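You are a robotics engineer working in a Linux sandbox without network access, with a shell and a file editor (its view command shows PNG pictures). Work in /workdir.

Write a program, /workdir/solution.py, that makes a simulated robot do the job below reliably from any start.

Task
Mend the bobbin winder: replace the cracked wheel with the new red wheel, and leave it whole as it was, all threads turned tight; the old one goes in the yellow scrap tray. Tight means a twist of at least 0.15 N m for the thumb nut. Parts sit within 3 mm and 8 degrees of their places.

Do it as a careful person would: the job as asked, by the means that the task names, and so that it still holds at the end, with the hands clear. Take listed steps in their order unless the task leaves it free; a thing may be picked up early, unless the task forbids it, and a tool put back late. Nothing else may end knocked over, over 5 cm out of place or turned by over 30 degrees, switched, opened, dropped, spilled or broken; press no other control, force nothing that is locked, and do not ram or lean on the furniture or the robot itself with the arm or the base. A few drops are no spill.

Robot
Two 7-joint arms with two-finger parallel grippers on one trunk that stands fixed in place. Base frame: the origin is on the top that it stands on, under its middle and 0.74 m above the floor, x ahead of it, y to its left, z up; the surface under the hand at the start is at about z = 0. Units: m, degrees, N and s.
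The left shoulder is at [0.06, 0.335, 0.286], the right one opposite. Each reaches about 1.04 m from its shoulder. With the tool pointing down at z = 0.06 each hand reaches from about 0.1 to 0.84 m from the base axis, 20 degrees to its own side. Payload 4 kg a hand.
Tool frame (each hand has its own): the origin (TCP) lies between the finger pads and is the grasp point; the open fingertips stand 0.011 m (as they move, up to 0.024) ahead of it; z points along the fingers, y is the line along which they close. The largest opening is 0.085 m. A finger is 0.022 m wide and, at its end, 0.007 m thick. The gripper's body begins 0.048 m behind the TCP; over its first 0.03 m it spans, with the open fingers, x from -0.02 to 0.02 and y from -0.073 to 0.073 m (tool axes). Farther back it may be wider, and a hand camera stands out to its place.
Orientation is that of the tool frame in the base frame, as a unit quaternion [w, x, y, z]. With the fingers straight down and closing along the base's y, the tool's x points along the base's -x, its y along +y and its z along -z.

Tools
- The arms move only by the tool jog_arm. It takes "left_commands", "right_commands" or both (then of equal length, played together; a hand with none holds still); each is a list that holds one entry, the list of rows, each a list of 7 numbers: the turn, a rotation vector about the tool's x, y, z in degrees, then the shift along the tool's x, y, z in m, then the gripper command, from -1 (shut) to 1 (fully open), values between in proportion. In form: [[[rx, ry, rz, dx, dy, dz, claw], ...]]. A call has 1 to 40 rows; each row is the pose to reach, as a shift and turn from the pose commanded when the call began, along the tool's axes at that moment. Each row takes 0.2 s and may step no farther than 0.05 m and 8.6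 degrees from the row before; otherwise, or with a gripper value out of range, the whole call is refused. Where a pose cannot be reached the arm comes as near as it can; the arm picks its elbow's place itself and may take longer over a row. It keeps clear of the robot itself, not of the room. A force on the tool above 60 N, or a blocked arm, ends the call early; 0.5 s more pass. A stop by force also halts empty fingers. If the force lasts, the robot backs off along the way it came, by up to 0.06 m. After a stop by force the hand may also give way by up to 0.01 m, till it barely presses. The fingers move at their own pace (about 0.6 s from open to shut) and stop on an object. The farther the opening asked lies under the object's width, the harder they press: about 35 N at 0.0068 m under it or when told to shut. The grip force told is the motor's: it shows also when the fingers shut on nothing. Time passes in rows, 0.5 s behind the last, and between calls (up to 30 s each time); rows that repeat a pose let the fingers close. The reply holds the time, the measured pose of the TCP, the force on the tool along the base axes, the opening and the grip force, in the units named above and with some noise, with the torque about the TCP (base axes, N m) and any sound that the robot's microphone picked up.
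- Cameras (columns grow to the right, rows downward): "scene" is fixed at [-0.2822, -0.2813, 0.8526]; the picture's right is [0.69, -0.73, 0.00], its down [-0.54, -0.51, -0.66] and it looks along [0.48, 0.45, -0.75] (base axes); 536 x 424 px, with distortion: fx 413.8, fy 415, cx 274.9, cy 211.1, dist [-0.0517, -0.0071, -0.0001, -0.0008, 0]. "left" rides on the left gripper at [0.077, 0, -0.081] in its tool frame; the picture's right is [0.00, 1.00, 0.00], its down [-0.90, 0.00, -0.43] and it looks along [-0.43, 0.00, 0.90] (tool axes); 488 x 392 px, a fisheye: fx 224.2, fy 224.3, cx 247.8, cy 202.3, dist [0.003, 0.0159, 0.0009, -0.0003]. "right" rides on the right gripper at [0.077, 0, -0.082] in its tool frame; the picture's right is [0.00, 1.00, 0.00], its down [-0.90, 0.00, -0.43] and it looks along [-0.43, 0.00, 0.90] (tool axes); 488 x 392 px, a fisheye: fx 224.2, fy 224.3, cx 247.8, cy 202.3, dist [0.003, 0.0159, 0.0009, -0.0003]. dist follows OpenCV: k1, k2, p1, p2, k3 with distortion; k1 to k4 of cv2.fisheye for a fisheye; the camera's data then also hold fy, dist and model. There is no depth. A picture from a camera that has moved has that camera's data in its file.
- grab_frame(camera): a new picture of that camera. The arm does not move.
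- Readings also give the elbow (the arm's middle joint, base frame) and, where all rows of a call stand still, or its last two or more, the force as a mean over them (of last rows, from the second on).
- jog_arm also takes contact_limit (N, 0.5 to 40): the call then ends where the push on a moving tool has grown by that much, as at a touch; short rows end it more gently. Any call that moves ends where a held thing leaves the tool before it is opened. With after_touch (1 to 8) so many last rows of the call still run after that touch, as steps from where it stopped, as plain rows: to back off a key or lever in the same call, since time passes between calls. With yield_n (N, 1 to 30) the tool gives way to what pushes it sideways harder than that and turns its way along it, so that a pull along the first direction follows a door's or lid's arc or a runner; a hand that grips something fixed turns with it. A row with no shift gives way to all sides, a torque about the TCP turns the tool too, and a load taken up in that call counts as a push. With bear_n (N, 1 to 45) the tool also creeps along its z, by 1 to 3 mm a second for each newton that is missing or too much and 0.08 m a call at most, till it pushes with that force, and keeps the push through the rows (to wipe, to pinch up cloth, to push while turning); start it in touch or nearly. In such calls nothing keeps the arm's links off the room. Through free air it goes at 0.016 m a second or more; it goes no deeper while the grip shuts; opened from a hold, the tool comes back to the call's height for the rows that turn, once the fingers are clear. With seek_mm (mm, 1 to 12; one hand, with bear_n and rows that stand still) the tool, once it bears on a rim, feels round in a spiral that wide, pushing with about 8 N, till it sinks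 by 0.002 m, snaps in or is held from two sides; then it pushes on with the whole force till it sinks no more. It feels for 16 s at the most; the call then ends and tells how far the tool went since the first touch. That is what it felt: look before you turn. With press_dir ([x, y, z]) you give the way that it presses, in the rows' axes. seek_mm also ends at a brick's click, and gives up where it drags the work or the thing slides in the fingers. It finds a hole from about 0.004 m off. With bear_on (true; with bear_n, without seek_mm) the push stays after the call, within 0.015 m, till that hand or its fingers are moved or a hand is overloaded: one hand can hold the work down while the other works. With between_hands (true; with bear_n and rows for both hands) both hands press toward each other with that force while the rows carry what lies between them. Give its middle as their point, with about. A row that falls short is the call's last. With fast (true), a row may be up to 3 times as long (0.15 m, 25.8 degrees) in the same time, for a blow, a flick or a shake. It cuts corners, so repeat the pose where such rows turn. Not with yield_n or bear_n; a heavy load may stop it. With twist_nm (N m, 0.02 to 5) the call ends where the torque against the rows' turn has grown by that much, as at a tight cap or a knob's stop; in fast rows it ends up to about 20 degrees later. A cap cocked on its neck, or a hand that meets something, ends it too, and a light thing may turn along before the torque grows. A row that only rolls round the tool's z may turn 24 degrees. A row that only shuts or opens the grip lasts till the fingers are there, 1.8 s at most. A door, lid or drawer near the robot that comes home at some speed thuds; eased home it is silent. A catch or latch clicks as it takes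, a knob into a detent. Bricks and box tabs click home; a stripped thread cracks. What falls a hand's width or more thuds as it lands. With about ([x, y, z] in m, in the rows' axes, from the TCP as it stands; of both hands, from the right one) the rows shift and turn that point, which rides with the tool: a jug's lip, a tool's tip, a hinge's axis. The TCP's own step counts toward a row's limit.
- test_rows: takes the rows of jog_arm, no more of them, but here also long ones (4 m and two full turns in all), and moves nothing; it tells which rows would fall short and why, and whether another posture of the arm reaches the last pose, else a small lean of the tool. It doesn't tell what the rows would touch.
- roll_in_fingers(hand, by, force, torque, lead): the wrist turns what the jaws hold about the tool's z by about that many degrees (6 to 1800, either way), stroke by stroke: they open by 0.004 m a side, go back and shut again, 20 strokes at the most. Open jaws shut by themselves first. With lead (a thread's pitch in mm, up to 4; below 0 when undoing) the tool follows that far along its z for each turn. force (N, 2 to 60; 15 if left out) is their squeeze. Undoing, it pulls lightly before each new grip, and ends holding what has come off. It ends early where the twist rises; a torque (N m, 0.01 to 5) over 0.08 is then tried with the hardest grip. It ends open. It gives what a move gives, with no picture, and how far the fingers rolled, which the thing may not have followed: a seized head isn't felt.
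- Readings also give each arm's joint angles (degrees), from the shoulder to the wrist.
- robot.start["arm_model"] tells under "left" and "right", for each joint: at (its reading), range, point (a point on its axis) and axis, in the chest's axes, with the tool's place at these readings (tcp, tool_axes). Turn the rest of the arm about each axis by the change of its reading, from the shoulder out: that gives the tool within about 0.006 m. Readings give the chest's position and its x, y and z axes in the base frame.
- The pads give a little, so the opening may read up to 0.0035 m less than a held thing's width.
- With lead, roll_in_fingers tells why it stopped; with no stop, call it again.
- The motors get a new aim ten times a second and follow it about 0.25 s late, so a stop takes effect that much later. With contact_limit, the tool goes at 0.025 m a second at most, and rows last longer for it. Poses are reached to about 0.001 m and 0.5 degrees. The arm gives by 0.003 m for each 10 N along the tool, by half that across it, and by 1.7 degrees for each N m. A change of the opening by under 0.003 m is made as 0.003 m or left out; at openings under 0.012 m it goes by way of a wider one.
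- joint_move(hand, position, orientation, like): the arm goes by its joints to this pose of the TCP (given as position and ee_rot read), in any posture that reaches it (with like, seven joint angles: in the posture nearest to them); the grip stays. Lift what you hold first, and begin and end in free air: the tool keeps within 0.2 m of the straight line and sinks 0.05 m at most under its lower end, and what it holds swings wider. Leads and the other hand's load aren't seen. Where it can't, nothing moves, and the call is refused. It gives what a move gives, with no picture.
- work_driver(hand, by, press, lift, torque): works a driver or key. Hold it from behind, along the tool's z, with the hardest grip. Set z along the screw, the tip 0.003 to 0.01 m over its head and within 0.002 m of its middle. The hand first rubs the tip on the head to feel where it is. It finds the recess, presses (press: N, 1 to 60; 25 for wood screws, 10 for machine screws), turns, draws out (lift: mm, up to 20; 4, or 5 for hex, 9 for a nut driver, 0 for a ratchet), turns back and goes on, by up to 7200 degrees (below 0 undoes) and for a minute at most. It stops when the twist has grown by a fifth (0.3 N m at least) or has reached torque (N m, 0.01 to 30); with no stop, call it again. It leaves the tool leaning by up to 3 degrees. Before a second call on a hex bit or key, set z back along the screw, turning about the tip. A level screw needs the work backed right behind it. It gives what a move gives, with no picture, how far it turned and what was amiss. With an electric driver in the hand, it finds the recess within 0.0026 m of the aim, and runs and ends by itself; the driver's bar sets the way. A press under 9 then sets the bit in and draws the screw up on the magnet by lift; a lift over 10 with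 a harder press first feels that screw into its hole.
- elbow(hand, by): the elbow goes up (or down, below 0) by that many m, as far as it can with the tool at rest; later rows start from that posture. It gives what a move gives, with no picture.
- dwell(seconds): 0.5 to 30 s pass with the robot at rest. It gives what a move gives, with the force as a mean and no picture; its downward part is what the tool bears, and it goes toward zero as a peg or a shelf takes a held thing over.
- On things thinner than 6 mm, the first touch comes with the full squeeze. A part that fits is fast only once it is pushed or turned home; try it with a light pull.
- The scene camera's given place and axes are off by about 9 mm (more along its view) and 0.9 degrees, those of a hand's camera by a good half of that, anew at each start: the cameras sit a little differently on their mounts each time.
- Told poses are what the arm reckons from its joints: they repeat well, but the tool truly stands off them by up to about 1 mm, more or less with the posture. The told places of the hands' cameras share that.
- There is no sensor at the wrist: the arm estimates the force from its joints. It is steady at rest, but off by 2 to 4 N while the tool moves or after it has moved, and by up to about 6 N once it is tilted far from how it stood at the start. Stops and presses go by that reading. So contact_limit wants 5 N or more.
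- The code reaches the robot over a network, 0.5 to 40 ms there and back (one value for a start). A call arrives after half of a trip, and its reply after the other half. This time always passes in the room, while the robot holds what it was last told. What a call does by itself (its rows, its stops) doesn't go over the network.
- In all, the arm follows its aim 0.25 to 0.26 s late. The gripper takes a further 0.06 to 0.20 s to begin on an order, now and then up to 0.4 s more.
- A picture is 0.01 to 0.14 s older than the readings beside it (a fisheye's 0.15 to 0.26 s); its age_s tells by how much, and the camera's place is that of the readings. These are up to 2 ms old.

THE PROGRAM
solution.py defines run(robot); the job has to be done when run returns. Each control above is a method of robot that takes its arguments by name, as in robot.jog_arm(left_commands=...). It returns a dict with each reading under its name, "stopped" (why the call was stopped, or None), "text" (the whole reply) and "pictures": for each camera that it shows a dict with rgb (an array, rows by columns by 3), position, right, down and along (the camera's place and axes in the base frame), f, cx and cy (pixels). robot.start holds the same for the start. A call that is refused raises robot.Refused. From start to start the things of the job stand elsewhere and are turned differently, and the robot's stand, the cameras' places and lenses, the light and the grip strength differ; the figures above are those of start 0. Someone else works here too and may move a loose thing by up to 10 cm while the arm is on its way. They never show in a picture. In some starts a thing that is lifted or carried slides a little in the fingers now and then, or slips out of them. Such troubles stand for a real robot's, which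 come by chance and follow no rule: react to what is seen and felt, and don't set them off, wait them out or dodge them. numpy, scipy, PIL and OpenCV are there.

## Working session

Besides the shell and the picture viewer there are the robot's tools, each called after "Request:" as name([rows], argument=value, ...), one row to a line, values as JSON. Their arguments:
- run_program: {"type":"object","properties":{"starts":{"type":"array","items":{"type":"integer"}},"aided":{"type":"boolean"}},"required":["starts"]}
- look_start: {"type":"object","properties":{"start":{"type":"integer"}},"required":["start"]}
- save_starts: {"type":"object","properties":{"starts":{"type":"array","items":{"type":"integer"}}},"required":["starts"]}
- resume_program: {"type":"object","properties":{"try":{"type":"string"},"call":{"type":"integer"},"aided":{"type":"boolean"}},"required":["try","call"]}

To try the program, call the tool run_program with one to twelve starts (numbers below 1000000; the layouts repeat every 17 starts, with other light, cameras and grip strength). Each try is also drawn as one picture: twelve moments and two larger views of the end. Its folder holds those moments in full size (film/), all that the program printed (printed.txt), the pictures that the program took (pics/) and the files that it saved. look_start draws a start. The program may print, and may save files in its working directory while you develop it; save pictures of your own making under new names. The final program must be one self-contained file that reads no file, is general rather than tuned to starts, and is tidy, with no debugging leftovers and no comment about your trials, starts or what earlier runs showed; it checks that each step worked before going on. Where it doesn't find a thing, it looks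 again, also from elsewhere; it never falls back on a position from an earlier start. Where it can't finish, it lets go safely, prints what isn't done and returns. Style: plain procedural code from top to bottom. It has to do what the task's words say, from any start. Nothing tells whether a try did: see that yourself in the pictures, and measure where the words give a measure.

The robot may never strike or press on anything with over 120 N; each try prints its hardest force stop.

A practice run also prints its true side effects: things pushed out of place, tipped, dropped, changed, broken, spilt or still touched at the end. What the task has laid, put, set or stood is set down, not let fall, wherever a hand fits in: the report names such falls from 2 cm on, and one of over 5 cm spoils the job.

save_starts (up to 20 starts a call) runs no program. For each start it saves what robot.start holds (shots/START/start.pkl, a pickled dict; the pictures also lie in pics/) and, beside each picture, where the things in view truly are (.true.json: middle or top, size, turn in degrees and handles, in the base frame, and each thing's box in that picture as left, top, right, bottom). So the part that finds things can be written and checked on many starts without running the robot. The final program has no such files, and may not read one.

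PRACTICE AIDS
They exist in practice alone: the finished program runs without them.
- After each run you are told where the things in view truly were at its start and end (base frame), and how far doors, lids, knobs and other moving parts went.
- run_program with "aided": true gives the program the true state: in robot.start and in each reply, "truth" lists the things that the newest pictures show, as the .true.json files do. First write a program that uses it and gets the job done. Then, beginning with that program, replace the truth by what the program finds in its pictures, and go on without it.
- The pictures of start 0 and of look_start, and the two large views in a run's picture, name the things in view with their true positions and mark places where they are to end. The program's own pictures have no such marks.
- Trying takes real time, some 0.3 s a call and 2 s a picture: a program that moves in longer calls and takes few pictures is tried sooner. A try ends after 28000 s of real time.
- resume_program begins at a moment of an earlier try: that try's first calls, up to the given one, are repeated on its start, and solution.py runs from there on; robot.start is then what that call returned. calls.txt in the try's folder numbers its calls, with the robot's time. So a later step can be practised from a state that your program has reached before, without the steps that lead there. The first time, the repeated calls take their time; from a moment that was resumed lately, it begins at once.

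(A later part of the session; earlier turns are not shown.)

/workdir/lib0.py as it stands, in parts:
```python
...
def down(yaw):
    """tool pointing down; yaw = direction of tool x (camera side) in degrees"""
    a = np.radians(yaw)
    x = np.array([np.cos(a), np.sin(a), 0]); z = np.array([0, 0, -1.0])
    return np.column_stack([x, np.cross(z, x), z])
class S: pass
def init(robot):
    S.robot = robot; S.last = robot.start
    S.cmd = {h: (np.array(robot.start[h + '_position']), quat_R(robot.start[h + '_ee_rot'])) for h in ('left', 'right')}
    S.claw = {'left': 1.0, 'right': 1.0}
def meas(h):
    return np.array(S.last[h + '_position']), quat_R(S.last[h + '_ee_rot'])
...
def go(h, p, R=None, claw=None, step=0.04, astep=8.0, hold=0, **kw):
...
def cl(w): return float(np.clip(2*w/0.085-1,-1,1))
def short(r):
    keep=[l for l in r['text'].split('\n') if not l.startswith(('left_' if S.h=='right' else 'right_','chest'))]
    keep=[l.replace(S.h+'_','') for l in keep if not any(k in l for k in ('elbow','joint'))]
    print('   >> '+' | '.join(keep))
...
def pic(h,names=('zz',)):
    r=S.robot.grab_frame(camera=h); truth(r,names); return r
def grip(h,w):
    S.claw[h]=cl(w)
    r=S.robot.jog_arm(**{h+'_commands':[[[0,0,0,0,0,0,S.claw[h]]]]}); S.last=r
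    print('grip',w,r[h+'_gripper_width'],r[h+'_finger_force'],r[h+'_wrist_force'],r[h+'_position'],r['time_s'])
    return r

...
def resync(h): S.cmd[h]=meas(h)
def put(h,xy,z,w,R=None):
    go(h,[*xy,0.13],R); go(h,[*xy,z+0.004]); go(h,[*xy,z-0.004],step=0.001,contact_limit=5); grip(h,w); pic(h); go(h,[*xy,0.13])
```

```bash
cd /workdir; grep -v "T \(drive\|winding\|red\|cracked\)" runs/004_start0/printed.txt | cut -c1-520 | head -120
```

```text
go right [0.25 0.1  0.25] err [-0.5 -0.3 -0.7] 0.26  F [1.0, -0.2, -1.5] w 0.0853 t 1.9
go right [0.185 0.116 0.13 ] err [ 0.3 -0.3 -0.1] 0.08  F [1.5, -0.4, 1.0] w 0.0403 t 3.8
go right [0.185 0.116 0.07 ] err [-0.1 -0.8 -0.5] 0.0  F [1.0, -0.7, 0.2] w 0.0403 t 4.7
go right [0.1851 0.1168 0.0705] err [-0.2 -0.2  0.2] 0.11  F [1.0, -0.7, -0.3] w 0.0409 t 5.4
go right [0.1852 0.1162 0.0698] err [ 0.2 -0.5 -0.3] 0.11  F [1.0, -0.8, -0.1] w 0.0403 t 6.2
go right [0.1848 0.1165 0.0703] err [ 0.2 -0.   0.2] 0.11  F [1.4, -0.8, -0.3] w 0.0409 t 6.9
go right [0.1848 0.116  0.0698] err [ 0.3 -1.4 -0.7] 0.0  F [1.5, -0.7, 0.0] w 0.0403 t 7.6
  fine 3 [ 0.1 -1.4 -0.9]
grip 0.0 0.0197 35.1 [1.7, 0.1, 0.6] [0.185, 0.1148, 0.0692] 8.8
go right [0.185 0.116 0.13 ] err [ 0.2 -0.5  0. ] 0.11  F [1.2, -0.8, -1.2] w 0.0197 t 10.7
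go right [0.29 0.   0.13] err [ 0.5 -1.2  0.5] 0.26  F [-0.2, 1.6, -1.1] w 0.0197 t 12.0
go right [0.29 0.   0.03] err [-0.3 -0.2  0. ] 0.11  F [-0.5, -0.6, -0.9] w 0.0197 t 13.3
go right [0.29  0.    0.022] err [-0.3 -0.3  3.3] 0.16 STOP F [-0.6, -0.3, 0.5] w 0.0191 t 15.4
grip 0.035 0.0357 0.0 [-0.6, -0.3, 0.2] [0.2897, -0.0003, 0.0252] 16.3
go right [0.29 0.   0.13] err [ 0.7 -0.   0.6] 0.11  F [-0.5, 0.6, -2.4] w 0.0357 t 17.5
go right [0.185 0.188 0.13 ] err [ 0.6  0.8 -0.9] 0.34  F [1.2, -0.7, -1.6] w 0.0557 t 20.4
go right [0.185  0.188  0.0695] err [ 0.7  0.6 -1.2] 0.38  F [0.5, 0.0, 0.0] w 0.0557 t 21.4
go right [0.1843 0.1874 0.0707] err [ 0.5  0.4 -0.5] 0.36  F [0.9, -0.1, -0.7] w 0.0557 t 22.1
go right [0.1845 0.1876 0.07  ] err [ 0.2 -0.  -1.1] 0.38  F [1.0, 0.0, -0.2] w 0.0557 t 22.8
go right [0.1848 0.188  0.0706] err [ 0.7  0.4 -0.6] 0.36  F [1.0, 0.2, -1.1] w 0.0557 t 23.6
go right [0.1843 0.1876 0.0701] err [ 0.6  0.2 -1.3] 0.38  F [0.4, 0.4, -1.0] w 0.0557 t 24.4
  fine 3 [-0.1 -0.2 -0.7]
grip 0.0 0.0403 35.1 [0.4, 1.0, -1.1] [0.1848, 0.1876, 0.0698] 25.6
go right [0.185 0.188 0.072] err [ 0.5  0.  -1.4] 0.38  F [-0.7, 0.2, -1.2] w 0.0403 t 26.3
go right [0.185 0.188 0.076] err [ 0.4 -0.3 -0.5] 0.38  F [-0.6, 0.0, -1.9] w 0.0403 t 27.3
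go right [0.185 0.188 0.085] err [ 0.5  0.1 -0.5] 0.36  F [-0.2, -1.3, -2.0] w 0.0403 t 28.6
    T crank wheel [0.186, 0.188, 0.075] -90.0 1 [0.059, 0.091]
go right [0.185 0.188 0.13 ] err [ 0.7  0.3 -0.9] 0.36  F [0.3, 0.2, -2.3] w 0.0403 t 29.6
    T crank wheel [0.186, 0.188, 0.119] -90.0 1 [0.103, 0.136]
go right [ 0.29 -0.06  0.13] err [-0.1  0.2  0.3] 0.34  F [0.3, 1.6, -1.4] w 0.0403 t 31.6
go right [ 0.29   -0.06    0.0295] err [ 0.  -0.3 -0.2] 0.49  F [0.2, 0.5, -0.8] w 0.0403 t 32.7
go right [ 0.29   -0.06    0.0215] err [0.6 0.  4.2] 0.36 STOP F [-0.1, -0.4, -0.2] w 0.0403 t 34.7
grip 0.055 0.0557 0.0 [-0.2, -0.1, -0.9] [0.2906, -0.06, 0.0257] 35.6
go right [ 0.29 -0.06  0.13] err [-0.4 -0.5  0.3] 0.23  F [0.2, 0.3, -0.8] w 0.0557 t 36.8
go right [0.185 0.069 0.13 ] err [ 0.3  0.  -0.1] 0.16  F [0.6, 0.2, -0.7] w 0.0403 t 39.7
go right [0.185 0.069 0.07 ] err [ 0.4  0.  -0.3] 0.23  F [-1.2, 0.0, 1.1] w 0.0403 t 40.7
go right [0.1846 0.069  0.0703] err [ 0.8  0.2 -0.1] 0.23  F [-1.2, 0.2, 1.0] w 0.0403 t 41.4
go right [0.1842 0.0688 0.0701] err [ 0.7 -0.2  0.2] 0.23  F [-1.0, -0.1, 0.8] w 0.0403 t 42.1
go right [0.1843 0.0692 0.0698] err [-0.6 -0.   0.6] 0.23  F [-0.8, 0.0, 0.8] w 0.0403 t 42.9
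go right [0.1856 0.069  0.0694] err [ 0.3  0.1 -0.2] 0.23  F [-0.4, 0.7, 0.6] w 0.0403 t 43.7
  fine 3 [ 0.9  0.1 -0.8]
grip 0.0 0.0261 34.6 [-1.9, 0.8, 0.4] [0.1854, 0.0689, 0.0692] 44.8
   >> time_s: 72.1 | position: [0.1856, 0.069, 0.0703] | ee_rot: [0.001, -0.706, 0.708, 0.001] | wrist_force: [0.1, 1.0, -0.9] | mean force: [0.08, 1.06, -0.95] | wrist_torque: [-0.07, 0.14, -0.01] | gripper_width: 0.0383 | finger_force: 0.0 | fingers rolled: -360.0 | strokes: 3
    T thumb nut [0.185, 0.249, 0.05] -90.0 0 [0.043, 0.057]
    T thumb nut [0.185, 0.069, 0.051] -90.0 0 [0.044, 0.058]
   >> time_s: 109.3 | position: [0.1856, 0.0692, 0.0708] | ee_rot: [0.001, -0.705, 0.71, 0.003] | wrist_force: [0.5, 0.6, -1.2] | mean force: [0.48, 0.63, -1.29] | wrist_torque: [-0.07, 0.24, 0.0] | gripper_width: 0.0383 | finger_force: 0.1 | fingers rolled: -360.0 | strokes: 3
    T thumb nut [0.185, 0.249, 0.05] -90.0 0 [0.043, 0.057]
    T thumb nut [0.185, 0.069, 0.052] -91.0 0 [0.045, 0.059]
   >> time_s: 146.1 | position: [0.1857, 0.0693, 0.0712] | ee_rot: [-0.002, -0.703, 0.711, 0.001] | wrist_force: [0.3, -0.1, -1.5] | mean force: [0.26, -0.06, -1.63] | wrist_torque: [0.01, 0.2, 0.02] | gripper_width: 0.0383 | finger_force: 0.2 | fingers rolled: -360.0 | strokes: 3
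    T thumb nut [0.185, 0.249, 0.05] -90.0 0 [0.043, 0.057]
    T thumb nut [0.185, 0.069, 0.053] -91.0 0 [0.046, 0.06]
   >> time_s: 183.2 | position: [0.1857, 0.0693, 0.0724] | ee_rot: [0.0, -0.703, 0.711, -0.001] | wrist_force: [0.6, 0.7, -0.5] | mean force: [0.59, 0.7, -0.55] | wrist_torque: [-0.22, 0.09, 0.09] | gripper_width: 0.0383 | finger_force: 0.0 | fingers rolled: -360.0 | strokes: 3
    T thumb nut [0.185, 0.249, 0.05] -90.0 0 [0.043, 0.057]
    T thumb nut [0.185, 0.069, 0.054] -91.0 0 [0.047, 0.061]
   >> time_s: 220.3 | position: [0.1853, 0.0692, 0.0734] | ee_rot: [0.001, -0.703, 0.711, -0.002] | wrist_force: [1.2, 0.7, -0.5] | mean force: [1.28, 0.64, -0.52] | wrist_torque: [-0.2, 0.12, 0.05] | gripper_width: 0.0383 | finger_force: 0.1 | fingers rolled: -360.0 | strokes: 3
    T thumb nut [0.185, 0.249, 0.05] -90.0 0 [0.043, 0.057]
    T thumb nut [0.185, 0.069, 0.055] -91.0 0 [0.048, 0.062]
   >> time_s: 257.1 | position: [0.1854, 0.0693, 0.0742] | ee_rot: [0.003, -0.703, 0.711, -0.001] | wrist_force: [-0.2, -1.0, -1.7] | mean force: [-0.14, -0.93, -1.78] | wrist_torque: [0.08, 0.01, -0.03] | gripper_width: 0.0383 | finger_force: 0.1 | fingers rolled: -360.0 | strokes: 3
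    T thumb nut [0.185, 0.249, 0.05] -90.0 0 [0.043, 0.057]
    T thumb nut [0.185, 0.069, 0.056] -91.0 0 [0.049, 0.063]
go right [0.1854 0.0693 0.1142] err [  0.1  -0.7 -34.5] 0.0 STOP F [0.4, -2.4, 1.1] w 0.0261 t 258.4
    T thumb nut [0.185, 0.249, 0.05] -90.0 0 [0.043, 0.057]
    T thumb nut [0.185, 0.069, 0.056] -91.0 0 [0.049, 0.063]
go right [0.35 0.   0.13] err [-120.5   50.4  -37.7] 131.33 STOP F [-1.0, -0.6, -1.2] w 0.0 t 260.3
go right [0.35  0.    0.031] err [-0.8  0.6 -0.2] 0.12  F [0.2, -0.8, -0.9] w 0.0 t 262.4
go right [0.35  0.    0.023] err [0.1 0.3 1.4] 0.17  F [-0.1, -0.6, 2.4] w 0.0 t 264.7
grip 0.04 0.04 0.1 [-0.3, 0.2, -0.3] [0.3503, -0.0002, 0.023] 266.6
go right [0.35 0.   0.13] err [-0.2 -0.5  0.1] 0.04  F [0.9, -0.6, -1.8] w 0.04 t 267.8
go right [0.185 0.249 0.13 ] err [ 0.4 -0.2 -0.1] 0.47  F [0.7, -0.2, -0.5] w 0.04 t 271.7
go right [0.185 0.249 0.07 ] err [0.  0.5 0.1] 0.2  F [0.6, 0.7, 0.8] w 0.04 t 272.7
go right [0.185  0.2485 0.0699] err [0.2 0.5 0.2] 0.2  F [0.5, 0.6, 0.9] w 0.04 t 273.4
go right [0.1848 0.2485 0.0698] err [-0.3 -0.2  0.4] 0.2  F [0.6, 0.6, 0.3] w 0.04 t 274.1
go right [0.1853 0.2492 0.0696] err [0.4 0.1 0.7] 0.2  F [0.3, 0.1, 0.0] w 0.04 t 274.9
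go right [0.1846 0.2489 0.0693] err [ 0.2 -0.1 -0.2] 0.2  F [1.2, 0.2, 0.1] w 0.04 t 275.6
  fine 3 [-0.2 -0.2 -0.9]
grip 0.0 0.0261 35.1 [2.4, 0.2, 0.2] [0.1856, 0.2488, 0.0695] 276.7
   >> time_s: 313.8 | position: [0.1856, 0.2499, 0.0702] | ee_rot: [0.004, 0.707, 0.707, 0.004] | wrist_force: [0.3, 0.1, -1.4] | mean force: [0.25, 0.04, -1.35] | wrist_torque: [0.0, -0.05, 0.1] | gripper_width: 0.0383 | finger_force: 0.1 | fingers rolled: -360.0 | strokes: 3
    T thumb nut [0.185, 0.249, 0.051] -90.0 0 [0.044, 0.058]
    T thumb nut [0.185, 0.069, 0.056] -141.0 0 [0.049, 0.063]
   >> time_s: 352.5 | position: [0.1856, 0.2497, 0.0707] | ee_rot: [0.002, 0.706, 0.708, 0.003] | wrist_force: [0.4, 0.0, -1.0] | mean force: [0.45, -0.19, -1.04] | wrist_torque: [0.11, -0.05, 0.08] | gripper_width: 0.0383 | finger_force: 0.0 | fingers rolled: -360.0 | strokes: 3
    T thumb nut [0.185, 0.249, 0.052] -91.0 0 [0.045, 0.059]
    T thumb nut [0.185, 0.069, 0.056] -141.0 0 [0.049, 0.063]
   >> time_s: 390.1 | position: [0.1853, 0.2489, 0.0724] | ee_rot: [0.001, 0.707, 0.708, 0.003] | wrist_force: [-1.0, 0.1, 0.7] | mean force: [-1.0, -0.01, 0.56] | wrist_torque: [0.11, -0.26, -0.16] | gripper_width: 0.0383 | finger_force: 0.0 | fingers rolled: -360.0 | strokes: 3
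    T thumb nut [0.185, 0.249, 0.053] -91.0 0 [0.046, 0.06]
    T thumb nut [0.185, 0.069, 0.056] -141.0 0 [0.049, 0.063]
   >> time_s: 427.6 | position: [0.1854, 0.2485, 0.0727] | ee_rot: [-0.002, 0.706, 0.708, 0.006] | wrist_force: [0.5, 1.1, -1.3] | mean force: [0.59, 1.08, -1.4] | wrist_torque: [-0.08, 0.16, -0.06] | gripper_width: 0.0383 | finger_force: 0.0 | fingers rolled: -360.0 | strokes: 3
    T thumb nut [0.185, 0.249, 0.054] -91.0 0 [0.047, 0.061]
    T thumb nut [0.185, 0.069, 0.056] -141.0 0 [0.049, 0.063]
   >> time_s: 464.8 | position: [0.1857, 0.2486, 0.073] | ee_rot: [-0.002, 0.707, 0.707, 0.005] | wrist_force: [0.5, 0.6, -0.8] | mean force: [0.44, 0.6, -0.82] | wrist_torque: [-0.13, 0.05, 0.22] | gripper_width: 0.0383 | finger_force: 0.0 | fingers rolled: -360.0 | strokes: 3
    T thumb nut [0.185, 0.249, 0.055] -92.0 0 [0.048, 0.062]
    T thumb nut [0.185, 0.069, 0.056] -141.0 0 [0.049, 0.063]
   >> time_s: 502.3 | position: [0.1858, 0.2482, 0.0735] | ee_rot: [-0.004, 0.708, 0.706, 0.004] | wrist_force: [0.4, 0.4, -1.9] | mean force: [0.42, 0.38, -1.93] | wrist_torque: [-0.05, 0.14, 0.0] | gripper_width: 0.0383 | finger_force: 0.0 | fingers rolled: -360.0 | strokes: 3
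    T thumb nut [0.185, 0.249, 0.056] -93.0 0 [0.049, 0.063]
    T thumb nut [0.185, 0.069, 0.056] -141.0 0 [0.049, 0.063]
go right [0.1858 0.2482 0.1135] err [ -0.1  -0.3 -34.7] 0.11 STOP F [0.3, -2.0, -0.4] w 0.0261 t 503.8
    T thumb nut [0.185, 0.249, 0.056] -94.0 0 [0.049, 0.063]
    T thumb nut [0.185, 0.069, 0.056] -141.0 0 [0.049, 0.063]
go right [ 0.35 -0.06  0.13] err [-119.   223.5  -37.2] 0.83 STOP F [0.0, 1.3, -1.2] w 0.0 t 504.9
go right [ 0.35  -0.06   0.031] err [-0.6  0.2  0. ] 0.0  F [-2.0, 1.0, -1.1] w 0.0 t 506.9
go right [ 0.35  -0.06   0.023] err [-0.5  0.5  1.4] 0.14 STOP F [-1.3, 0.7, 1.0] w 0.0 t 509.3
grip 0.04 0.04 0.0 [-1.0, 1.2, 0.0] [0.3495, -0.0595, 0.0243] 510.4
go right [ 0.35 -0.06  0.13] err [ 0.2 -0.6  1.1] 0.16  F [-0.4, 0.2, -1.1] w 0.04 t 511.6
go right [0.185 0.159 0.13 ] err [-0.3 -0.8  0.2] 0.41  F [1.2, -0.7, -1.0] w 0.06 t 513.7
go right [0.185  0.159  0.0565] err [-0.7 -0.4  0.3] 0.36  F [0.4, -0.1, 0.0] w 0.06 t 514.7
go right [0.1857 0.1594 0.0562] err [-0.2 -0.3  0.5] 0.36  F [0.0, -0.1, -0.9] w 0.06 t 515.4
go right [0.1852 0.1593 0.056 ] err [ 0.1 -0.3  0.6] 0.36  F [0.0, -0.1, -1.0] w 0.06 t 516.1
go right [0.1849 0.1593 0.0559] err [ 0.5 -0.3  0.7] 0.36  F [-0.1, -0.1, -1.0] w 0.06 t 516.9
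go right [0.1845 0.1593 0.0558] err [-0.1 -1.  -0.2] 0.36  F [0.2, 0.3, -1.1] w 0.06 t 517.6
  fine 3 [-0.6 -0.7 -0.9]
grip 0.0 0.0441 35.0 [-0.3, 0.2, -1.4] [0.1846, 0.1584, 0.0557] 519.3
go right [0.185 0.159 0.06 ] err [-0.2 -0.5 -0.5] 0.36  F [-0.5, 0.1, -2.7] w 0.0441 t 520.2
go right [0.185 0.159 0.066] err [-0.2 -0.8 -1.1] 0.36  F [-0.4, 0.0, -8.4] w 0.0441 t 521.3
go right [0.185 0.159 0.075] err [-0.3 -1.5 -0.1] 0.2  F [-0.5, -2.8, -9.4] w 0.0441 t 522.5
go right [0.185 0.159 0.09 ] err [-0.2 -3.9 -5.1] 0.4  F [0.2, -4.4, -16.6] w 0.0441 t 524.0
    T winder cover [0.184, 0.155, 0.068] -90.0 17 [0.034, 0.102]
    T crank wheel [0.291, -0.06, 0.016] -90.0 0 [0.0, 0.032]
go right [0.185 0.159 0.13 ] err [ 0.3  8.  13.9] 2.35 STOP F [-0.3, -0.2, -1.3] w 0.0 t 525.4
    T winder cover [0.176, 0.157, 0.054] -84.0 11 [0.033, 0.074]
go right [0.29  0.159 0.13 ] err [-0.3 -0.3 -1.7] 0.36  F [-0.6, -0.4, -1.0] w 0.0 t 526.6
go right [0.29  0.159 0.027] err [-0.5 -1.3 -1.9] 0.23  F [0.2, -1.3, -1.0] w 0.0 t 527.7
```

```bash
cd /workdir; sed -n 36,62p runs/004_start0/calls.txt | tr '\n' ';'
cat > body.py <<'E'
def undo(h):
    for k in range(6):
        r=S.robot.roll_in_fingers(hand=h,by=-720 if S.first else -1800,force=25,torque=0.6,lead=-1.0); S.last=r; short(r); resync(h)
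        pic(h,['nut'])
        if r[h+'_finger_force']>5: break
def run(robot):
    init(robot)
    h=S.h='right'
    S.first=True
    for y,spot in ((0.069,[0.35,0.0]),(0.249,[0.35,-0.06])):
        if not S.first:
            R=down(90)
            go(h,[0.185,y,0.13],R,cl(0.04)); pic(h)
            go(h,[0.185,y,0.070],R)
        undo(h); S.first=False
        p=meas(h)[0]; S.claw[h]=-1
        r=go(h,p+[0,0,0.04],step=0.005,contact_limit=10); pic(h,['nut'])
        if r['stopped']: return
        put(h,spot,0.027,0.04,down(90))
    go(h,[0.185,0.159,0.13],R,cl(0.06)); pic(h)
    go(h,[0.185,0.159,0.0575],R); pic(h)
    grip(h,0.0)
    for z in (0.06,0.066,0.075,0.09): go(h,[0.185,0.159,z],step=0.003)
    pic(h,['cover','wheel','spindle']); go(h,[0.185,0.159,0.13]); pic(h,['cover'])
    put(h,[0.29,0.159],0.025,0.06)
    for p in ([0.185,0.08,0.11],[0.185,0.143,0.09]):
        go(h,p,R,cl(0.05)); pic(h)
    for p in ([0.11,0.2,0.09],[0.11,0.11,0.09],[0.16,0.15,0.09],[0.23,0.15,0.09]):
        go(h,p,down(0),cl(0.085)); pic(h)
E
cat lib0.py body.py > solution.py
```

```text
36 36.8 s jog_arm;37 39.7 s jog_arm;38 39.7 s grab_frame;39 40.7 s jog_arm;40 41.4 s jog_arm;41 42.1 s jog_arm;42 42.9 s jog_arm;43 43.7 s jog_arm;44 44.8 s jog_arm;45 72.1 s roll_in_fingers;46 72.1 s grab_frame;47 109.3 s roll_in_fingers;48 109.3 s grab_frame;49 146.1 s roll_in_fingers;50 146.1 s grab_frame;51 183.2 s roll_in_fingers;52 183.2 s grab_frame;53 220.3 s roll_in_fingers;54 220.3 s grab_frame;55 257.1 s roll_in_fingers;56 257.1 s grab_frame;57 258.4 s jog_arm;58 258.4 s grab_frame;59 260.3 s jog_arm;60 262.4 s jog_arm;61 264.7 s jog_arm;62 266.6 s jog_arm;
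```

Request:
resume_program(try="runs/004_start0", call=55, aided=true)

```text
start 0: the program ran to its end; ended at 322 s after 53 calls; force stops 0; side effects: none; picture: runs/005_start0/film.png
truly, at the start (base frame, m): drive wheel middle [0.185, 0.188, 0.034], turned -90.0 degrees; winding spindle middle [0.185, 0.116, 0.035], turned -90.0 degrees; red wheel middle [0.1, 0.186, 0.006], turned -117.0 degrees; winder cover middle [0.185, 0.159, 0.039], turned -90.0 degrees; crank wheel middle [0.185, 0.188, 0.06], turned -90.0 degrees; orange bobbin middle [0.185, 0.116, 0.05], turned -90.0 degrees; thumb nut middle [0.185, 0.249, 0.05], turned -90.0 degrees; thumb nut middle [0.185, 0.069, 0.05], turned -90.0 degrees; cracked wheel middle [0.185, 0.143, 0.02], turned -90.0 degrees; winder scrap top [0.145, -0.15, 0.004], turned -90.0 degrees; leaflet middle [0.5, 0.103, 0.133], turned -87.0 degrees; yellow scrap tray middle [0.145, -0.15, 0.013], turned -90.0 degrees
truly, at the end (base frame, m): drive wheel middle [0.185, 0.188, 0.034], turned -90.0 degrees; winding spindle middle [0.185, 0.116, 0.035], turned -90.0 degrees; red wheel middle [0.1, 0.186, 0.006], turned -117.0 degrees; winder cover middle [0.186, 0.159, 0.039], turned -90.0 degrees; crank wheel middle [0.291, -0.06, 0.016], turned -90.0 degrees; orange bobbin middle [0.289, 0.001, 0.006], turned -90.0 degrees; thumb nut middle [0.185, 0.249, 0.05], turned -89.0 degrees; thumb nut middle [0.264, 0.044, 0.007], turned 25.0 degrees; cracked wheel middle [0.185, 0.143, 0.02], turned -90.0 degrees; winder scrap top [0.145, -0.15, 0.004], turned -90.0 degrees; yellow scrap tray middle [0.145, -0.15, 0.013], turned -90.0 degrees; leaflet middle [0.5, 0.103, 0.133], turned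 -87.0 degrees
ht [ 0.35  -0.06   0.023] err [-136.1  112.3   44.4] 134.67 STOP F [0.0, -0.2, 0.2] w 0.0 t 295.8
grip 0.04 0.04 0.0 [0.3, 0.2, -0.2] [0.2139, 0.0522, 0.0673] 296.9
go right [ 0.35 -0.06  0.13] err [-134.9  111.1  -61.6] 0.0  F [0.3, 0.5, -0.7] w 0.04 t 297.7
go right [0.185 0.159 0.13 ] err [  30.1 -107.9  -61.6] 134.67  F [0.3, 0.5, -0.7] w 0.06 t 298.9
go right [0.185  0.159  0.0575] err [  30.7 -110.    -0.6] 135.18  F [0.0, 0.1, -0.6] w 0.06 t 299.7
grip 0.0 0.0 28.4 [1.2, -2.7, -0.7] [0.2165, 0.0481, 0.0566] 301.1
go right [0.185 0.159 0.06 ] err [  31.1 -111.    -1.9] 135.18  F [1.3, -1.4, -1.4] w 0.0 t 301.8
go right [0.185 0.159 0.066] err [  30.8 -110.2   -1.2] 135.18  F [2.5, -3.0, -2.2] w 0.0 t 302.9
go right [0.185 0.159 0.075] err [  30.5 -109.3   -1. ] 135.18  F [-0.3, -0.9, -2.4] w 0.0 t 304.1
go right [0.185 0.159 0.09 ] err [  30.1 -109.8   -1.3] 135.18  F [-0.1, -0.8, -2.3] w 0.0 t 305.6
    T drive wheel [0.185, 0.188, 0.034] -90.0 0 [0.014, 0.054]
    T winding spindle [0.185, 0.116, 0.035] -90.0 0 [0.014, 0.057]
    T red wheel [0.1, 0.186, 0.006] -117.0 0 [0.0, 0.012]
    T winder cover [0.184, 0.159, 0.039] -90.0 0 [0.034, 0.043]
    T crank wheel [0.291, -0.06, 0.016] -90.0 0 [0.0, 0.032]
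    T cracked wheel [0.185, 0.143, 0.02] -90.0 0 [0.014, 0.026]
go right [0.185 0.159 0.13 ] err [  29.6 -109.1   -0.5] 135.18  F [1.8, 0.9, -1.4] w 0.0 t 306.6
    T winder cover [0.184, 0.159, 0.039] -90.0 0 [0.034, 0.043]
go right [0.29  0.159 0.13 ] err [-148.9 -183.5   -1.1] 135.18  F [1.3, -0.6, -1.7] w 0.0 t 307.8
go right [0.29  0.159 0.029] err [-149.3 -184.1   -1.8] 135.18  F [-0.4, -0.7, -0.3] w 0.0 t 309.0
go right [0.29  0.159 0.021] err [-149.2 -184.     3.4] 135.18 STOP F [-0.2, -0.7, -0.5] w 0.0 t 311.0
grip 0.06 0.06 0.1 [-0.6, 0.0, -1.0] [0.1412, -0.0245, 0.0246] 312.1
go right [0.29  0.159 0.13 ] err [-78.3 -97.5 -56.2] 0.17  F [0.0, 0.5, -1.5] w 0.06 t 314.1
go right [0.185 0.08  0.11 ] err [ 26.6 -18.4 -36.2] 135.54  F [-0.1, 0.4, -1.3] w 0.0499 t 315.4
go right [0.185 0.143 0.09 ] err [ 28.3 -83.3 -17.3] 135.54  F [-0.3, 0.8, -1.4] w 0.0499 t 316.1
go right [0.11 0.2  0.09] err [ 196.6 -128.2  -15.9] 135.59  F [0.2, -0.3, -1.7] w 0.0847 t 319.1
go right [0.11 0.11 0.09] err [133.1  25.6 -16.5] 135.44  F [0.6, -1.9, -1.5] w 0.0847 t 320.3
go right [0.16 0.15 0.09] err [ 76.  -78.2 -16.6] 135.33  F [0.5, 0.7, -2.2] w 0.0847 t 321.2
go right [0.23 0.15 0.09] err [ -44.4 -127.2  -16.7] 135.44  F [0.9, 0.3, -0.2] w 0.0847 t 322.2
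```

```bash
cd /workdir; grep -v "T \(drive\|winding\|red\|cracked\)" runs/005_start0/printed.txt | cut -c1-520 | head -24; cat runs/005_start0/calls.txt | sed -n 54,66p
```

```text
   >> time_s: 276.5 | position: [0.1857, 0.069, 0.0798] | ee_rot: [-0.002, 0.815, -0.579, 0.0] | wrist_force: [0.1, -0.7, -2.1] | wrist_torque: [0.09, 0.17, 0.09] | gripper_width: 0.0261 | finger_force: 35.1 | fingers rolled: -200.0 | strokes: 2 | stopped: it has come off its thread and is still held
    T thumb nut [0.185, 0.249, 0.05] -90.0 0 [0.043, 0.057]
    T thumb nut [0.185, 0.069, 0.062] 109.0 1 [0.054, 0.069]
go right [0.1857 0.069  0.1198] err [-0.1 -0.1  0.1] 0.0  F [0.3, 0.6, -2.2] w 0.0261 t 278.7
    T thumb nut [0.185, 0.249, 0.05] -90.0 0 [0.043, 0.057]
    T thumb nut [0.185, 0.069, 0.102] 109.0 1 [0.094, 0.109]
go right [0.35 0.   0.13] err [-138.5   57.1   -8.7] 134.05  F [0.0, -1.4, -1.0] w 0.0261 t 280.7
go right [0.35  0.    0.031] err [-138.1   55.1   46.6] 134.56  F [0.1, 0.0, 0.3] w 0.0261 t 281.6
go right [0.35  0.    0.023] err [-137.6   54.3   47.1] 134.56  F [0.9, 0.3, -0.6] w 0.0261 t 283.8
grip 0.04 0.0403 0.1 [0.9, 0.3, -0.2] [0.2124, 0.0543, 0.07] 284.7
go right [0.35 0.   0.13] err [-138.5   54.6   46.8] 134.56  F [0.3, -0.8, -1.6] w 0.0403 t 286.0
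go right [0.185 0.249 0.13 ] err [  27.  -195.3   46.7] 134.56  F [0.4, -0.4, -1.5] w 0.0403 t 286.8
go right [0.185 0.249 0.07 ] err [  27.3 -194.8   46.6] 134.67  F [-0.3, 0.5, -0.3] w 0.0403 t 287.7
   >> time_s: 290.1 | position: [0.2121, 0.0542, 0.1167] | ee_rot: [-0.004, 0.925, -0.38, 0.001] | wrist_force: [0.0, 0.9, -0.3] | mean force: [0.04, 0.87, -0.35] | wrist_torque: [-0.29, 0.01, -0.02] | gripper_width: 0.0 | finger_force: 23.7 | fingers rolled: 0.0 | strokes: 0 | stopped: the jaws are shut, and hold nothing
    T thumb nut [0.185, 0.249, 0.05] -90.0 0 [0.043, 0.057]
    T thumb nut [0.264, 0.044, 0.007] 25.0 180 [0.0, 0.015]
go right [0.2121 0.0542 0.1567] err [ 0.3  0.2 -0.1] 0.0  F [0.5, -0.8, -1.1] w 0.0 t 292.4
    T thumb nut [0.185, 0.249, 0.05] -90.0 0 [0.043, 0.057]
    T thumb nut [0.264, 0.044, 0.007] 25.0 180 [0.0, 0.015]
go right [ 0.35 -0.06  0.13] err [-137.9  114.3   26.5] 134.67  F [0.4, -0.6, -0.8] w 0.0 t 293.2
go right [ 0.35  -0.06   0.031] err [-136.1  111.9   37.6] 134.67  F [0.1, 0.3, -0.5] w 0.0 t 294.4
go right [ 0.35  -0.06   0.023] err [-136.1  112.3   44.4] 134.67 STOP F [0.0, -0.2, 0.2] w 0.0 t 295.8
grip 0.04 0.04 0.0 [0.3, 0.2, -0.2] [0.2139, 0.0522, 0.0673] 296.9
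go right [ 0.35 -0.06  0.13] err [-134.9  111.1  -61.6] 0.0  F [0.3, 0.5, -0.7] w 0.04 t 297.7
54 220.3 s grab_frame
55 257.1 s roll_in_fingers
56 276.5 s roll_in_fingers
57 276.5 s grab_frame
58 278.7 s jog_arm
59 278.7 s grab_frame
60 280.7 s jog_arm
61 281.6 s jog_arm
62 283.8 s jog_arm
63 284.7 s jog_arm
64 284.7 s grab_frame
65 286.0 s jog_arm
66 286.8 s jog_arm
```

```bash
cd /workdir; cat > lib0.py <<'E'
import numpy as np, cv2, pickle, time
from scipy.spatial.transform import Rotation as Rot, Slerp
def quat_R(q):
    return Rot.from_quat([q[1], q[2], q[3], q[0]]).as_matrix()
def R_quat(R):
    q = Rot.from_matrix(R).as_quat()
    return [float(q[3]), float(q[0]), float(q[1]), float(q[2])]
def down(yaw):
    a = np.radians(yaw)
    x = np.array([np.cos(a), np.sin(a), 0]); z = np.array([0, 0, -1.0])
    return np.column_stack([x, np.cross(z, x), z])
def wrap(a): return (a+180)%360-180
class S: pass
def init(robot,h):
    S.robot = robot; S.last = robot.start; S.h=h; S.t0=time.time()
    S.claw = -1.0 if robot.start[h+'_finger_force']>5 else cl(robot.start[h+'_gripper_width'])
    resync()
def meas():
    return np.array(S.last[S.h + '_position']), quat_R(S.last[S.h + '_ee_rot'])
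def yaw_of(R): return np.degrees(np.arctan2(R[1,0],R[0,0]))
def resync(): S.cmd=meas()
def j7(): return S.last[S.h+'_joint angles'][6]*(1 if S.h=='right' else -1)
def cl(w): return float(np.clip(2*w/0.085-1,-1,1))
def short(r):
    keep=[l for l in r['text'].split('\n') if not l.startswith(('left_' if S.h=='right' else 'right_','chest'))]
    keep=[l.replace(S.h+'_','') for l in keep if not any(k in l for k in ('elbow','joints allow','ee_rot'))]
    print('   >> '+' | '.join(keep),'yaw %.1f'%yaw_of(quat_R(r[S.h+'_ee_rot'])),'real %.0f'%(time.time()-S.t0))
def jog(rows,**kw):
    rows=[[float(x) for x in r] for r in rows]
    r = S.robot.jog_arm(**{S.h + '_commands': [rows]}, **kw); S.last=r
    p0,R0=S.cmd; S.claw=rows[-1][6]
    S.cmd=(p0+R0@np.array(rows[-1][3:6]),R0@Rot.from_rotvec(rows[-1][:3],degrees=True).as_matrix())
    if r['stopped'] or np.linalg.norm(S.cmd[0]-meas()[0])>0.006 or kw.get('bear_n') or kw.get('yield_n'): resync()
    return r
def go(p, yaw=None, w=None, step=0.04, astep=8.0, hold=0, v=False, **kw):
    p0,R0=S.cmd; p=np.array(p,float)
    c=S.claw if w is None else cl(w)
    y0=yaw_of(R0)
    dy=0 if yaw is None else wrap(yaw-y0)
    if abs(j7()+dy)>180: dy-=360*np.sign(dy)
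    n = max(1, int(np.ceil(max(np.linalg.norm(p-p0) / step, abs(dy) / astep))))
    rows=[[*Rot.from_matrix(R0.T@down(y0+dy*(i+1)/n)).as_rotvec(degrees=True),*(R0.T@(p-p0)*(i+1)/n),c] for i in list(range(n))+[n-1]*hold]
    r=jog(rows,**kw); m=meas(); h=S.h
    print('go', np.round(p, 4), 'err', np.round((m[0] - p) * 1000, 1), 'yaw %.1f'%yaw_of(m[1]), 'STOP' if r['stopped'] else '', 'F', r[h + '_wrist_force'], 'w', r[h + '_gripper_width'], 't', r['time_s'])
    if v or (r['stopped'] and 'changed by as much' not in r['stopped']) or 'sound' in r['text']: short(r)
    return r
def truth(r,names=None):
    for t in r.get('truth',[]):
        if names is None or any(n in t['name'] for n in names): print('    T',t['name'],t.get('centre'),t.get('yaw'),t.get('tilt'),t.get('foot_top_z'))
def pic(*names):
    r=S.robot.grab_frame(camera=S.h); truth(r,names); return r
def grip(w):
    r=jog([[0,0,0,0,0,0,cl(w)]]); h=S.h
    print('grip',w,r[h+'_gripper_width'],r[h+'_finger_force'],r[h+'_wrist_force'],r[h+'_position'],r['time_s'])
    return r
def put(xy,z,w,yaw=None):
    go([*xy,0.13],yaw); go([*xy,z+0.004]); go([*xy,z-0.004],step=0.001,contact_limit=5); grip(w); go([*xy,0.13])
def roll(by,dz=0,w=None,astep=24,**kw):
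    c=S.claw if w is None else cl(w)
    n=int(np.ceil(abs(by)/astep))
    return jog([[0,0,wrap(by*(i+1)/n),0,0,dz*(i+1)/n,c] for i in range(n)],**kw)
E
cat > body.py <<'E'
def undo():
    total=0
    short(roll(j7()+140,w=0.036))
    while total<7.3*360:
        grip(0)
        by=280
        r=roll(-by,-0.001*by/360); short(r); total+=by
        if total>=7.3*360: break
        grip(0.036); r=roll(by); short(r)
        if total in (280,560): pic('nut')
    pic('nut')
def run(robot):
    init(robot,'right')
    for y,spot in ((0.069,[0.35,0.0]),(0.249,[0.35,-0.06])):
        go([0.185,y,0.13],90,0.04)
        go([0.185,y,0.070])
        undo()
        p=meas()[0]
        r=go(p+[0,0,0.04],step=0.005,contact_limit=10); pic('nut')
        if r['stopped']: return
        put(spot,0.027,0.04,90)
    go([0.185,0.159,0.13],90,0.06); pic()
    go([0.185,0.159,0.0575]); pic()
    grip(0.0)
    for z in (0.06,0.066,0.075,0.09): go([0.185,0.159,z],step=0.003)
    pic('cover','wheel','spindle'); go([0.185,0.159,0.13]); pic('cover')
    put([0.29,0.159],0.025,0.06)
    for p in ([0.185,0.08,0.11],[0.185,0.143,0.09]):
        go(p,90,0.05); pic()
    for p in ([0.11,0.2,0.09],[0.11,0.11,0.09],[0.16,0.15,0.09],[0.23,0.15,0.09]):
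        go(p,0,0.085); pic()
E
cat lib0.py body.py > solution.py
```

```text
(no output)
```

Request:
resume_program(try="runs/004_start0", call=37, aided=true)

```text
start 0: the program ran to its end; ended at 299 s after 131 calls; force stops 0; side effects: none; picture: runs/006_start0/film.png
truly, at the start (base frame, m): drive wheel middle [0.185, 0.188, 0.034], turned -90.0 degrees; winding spindle middle [0.185, 0.116, 0.035], turned -90.0 degrees; red wheel middle [0.1, 0.186, 0.006], turned -117.0 degrees; winder cover middle [0.185, 0.159, 0.039], turned -90.0 degrees; crank wheel middle [0.185, 0.188, 0.06], turned -90.0 degrees; orange bobbin middle [0.185, 0.116, 0.05], turned -90.0 degrees; thumb nut middle [0.185, 0.249, 0.05], turned -90.0 degrees; thumb nut middle [0.185, 0.069, 0.05], turned -90.0 degrees; cracked wheel middle [0.185, 0.143, 0.02], turned -90.0 degrees; winder scrap top [0.145, -0.15, 0.004], turned -90.0 degrees; leaflet middle [0.5, 0.103, 0.133], turned -87.0 degrees; yellow scrap tray middle [0.145, -0.15, 0.013], turned -90.0 degrees
truly, at the end (base frame, m): drive wheel middle [0.185, 0.188, 0.034], turned -90.0 degrees; winding spindle middle [0.185, 0.116, 0.035], turned -90.0 degrees; red wheel middle [0.1, 0.186, 0.006], turned -117.0 degrees; winder cover middle [0.289, 0.16, 0.005], turned -90.0 degrees; crank wheel middle [0.291, -0.06, 0.016], turned -90.0 degrees; orange bobbin middle [0.289, 0.001, 0.006], turned -90.0 degrees; thumb nut middle [0.35, -0.06, 0.007], turned -135.0 degrees; thumb nut middle [0.349, 0.0, 0.007], turned 67.0 degrees; cracked wheel middle [0.185, 0.143, 0.02], turned -90.0 degrees; winder scrap top [0.145, -0.15, 0.004], turned -90.0 degrees; leaflet middle [0.5, 0.103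, 0.133], turned -87.0 degrees; yellow scrap tray middle [0.145, -0.15, 0.013], turned -90.0 degrees
 yaw 126.4  F [1.7, -0.4, -1.3] w 0.0255 t 267.1
go [ 0.35  -0.06   0.031] err [-0.3  0.1 -1.7] yaw 126.4  F [0.9, -0.3, -0.4] w 0.0255 t 269.6
go [ 0.35  -0.06   0.023] err [ 0.2 -0.2  4.9] yaw 126.4 STOP F [0.4, -1.2, 0.2] w 0.0255 t 271.2
grip 0.04 0.0403 0.0 [0.6, -1.0, -0.3] [0.3502, -0.0602, 0.0279] 272.2
go [ 0.35 -0.06  0.13] err [0.4 0.3 0.6] yaw 126.5  F [0.3, 0.0, -1.8] w 0.0403 t 273.3
go [0.185 0.159 0.13 ] err [ 0.   0.4 -0.6] yaw 89.7  F [1.4, -0.7, -1.3] w 0.0603 t 275.4
go [0.185  0.159  0.0575] err [0.  0.6 0. ] yaw 89.8  F [0.2, -0.5, -1.3] w 0.0603 t 276.4
grip 0.0 0.0441 34.5 [0.7, 0.2, -0.2] [0.1852, 0.1594, 0.0576] 278.0
go [0.185 0.159 0.06 ] err [ 0.4  0.2 -0.3] yaw 89.8  F [0.2, -0.1, -3.0] w 0.0441 t 278.9
go [0.185 0.159 0.066] err [0.3 0.3 0.4] yaw 89.8  F [0.2, -0.1, -3.7] w 0.0441 t 280.0
go [0.185 0.159 0.075] err [0.8 0.7 0. ] yaw 89.8  F [0.1, 0.4, -3.6] w 0.0441 t 281.2
go [0.185 0.159 0.09 ] err [ 0.3  0.6 -0.1] yaw 89.8  F [0.7, 0.3, -3.3] w 0.0441 t 282.7
    T drive wheel [0.185, 0.188, 0.034] -90.0 0 [0.014, 0.054]
    T winding spindle [0.185, 0.116, 0.035] -90.0 0 [0.014, 0.057]
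    T red wheel [0.1, 0.186, 0.006] -117.0 0 [0.0, 0.012]
    T winder cover [0.185, 0.159, 0.071] -90.0 1 [0.066, 0.076]
    T crank wheel [0.291, -0.06, 0.016] -90.0 0 [0.0, 0.032]
    T cracked wheel [0.185, 0.143, 0.02] -90.0 0 [0.014, 0.026]
go [0.185 0.159 0.13 ] err [0.3 0.2 0.5] yaw 89.8  F [1.2, 0.5, -1.3] w 0.0441 t 283.5
    T winder cover [0.185, 0.159, 0.112] -90.0 1 [0.107, 0.117]
go [0.29  0.159 0.13 ] err [ 0.1  0.6 -0.4] yaw 89.8  F [-0.2, -0.9, -1.6] w 0.0441 t 284.6
go [0.29  0.159 0.029] err [ 0.   0.7 -0.7] yaw 89.9  F [0.2, -1.1, -1.5] w 0.0441 t 285.8
go [0.29  0.159 0.021] err [0.1 1.2 2.6] yaw 89.8 STOP F [-0.2, -1.1, 0.5] w 0.0441 t 288.1
grip 0.06 0.0603 0.1 [-0.2, -1.6, -0.9] [0.2901, 0.1601, 0.0235] 289.2
go [0.29  0.159 0.13 ] err [ 0.3 -1.4  0.5] yaw 89.8  F [0.9, 0.1, -2.8] w 0.0603 t 290.3
go [0.185 0.08  0.11 ] err [-0.2 -1.7  0.3] yaw 89.8  F [0.1, -0.6, -1.5] w 0.0505 t 291.8
go [0.185 0.143 0.09 ] err [ 0.4 -0.7 -0.3] yaw 89.8  F [0.3, 0.2, 0.1] w 0.0505 t 292.8
go [0.11 0.2  0.09] err [-0.7 -1.4  0.1] yaw 0.2  F [0.3, -0.2, -1.1] w 0.0853 t 295.8
go [0.11 0.11 0.09] err [ 1.  -1.7  0.5] yaw 0.3  F [0.9, 0.0, -0.8] w 0.0853 t 296.9
go [0.16 0.15 0.09] err [ 1.1 -0.8  0.2] yaw 0.3  F [-0.5, -0.2, -1.5] w 0.0853 t 297.9
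go [0.23 0.15 0.09] err [-0.6 -0.8 -0.2] yaw 0.3  F [0.3, -0.1, -1.2] w 0.0853 t 298.9
```

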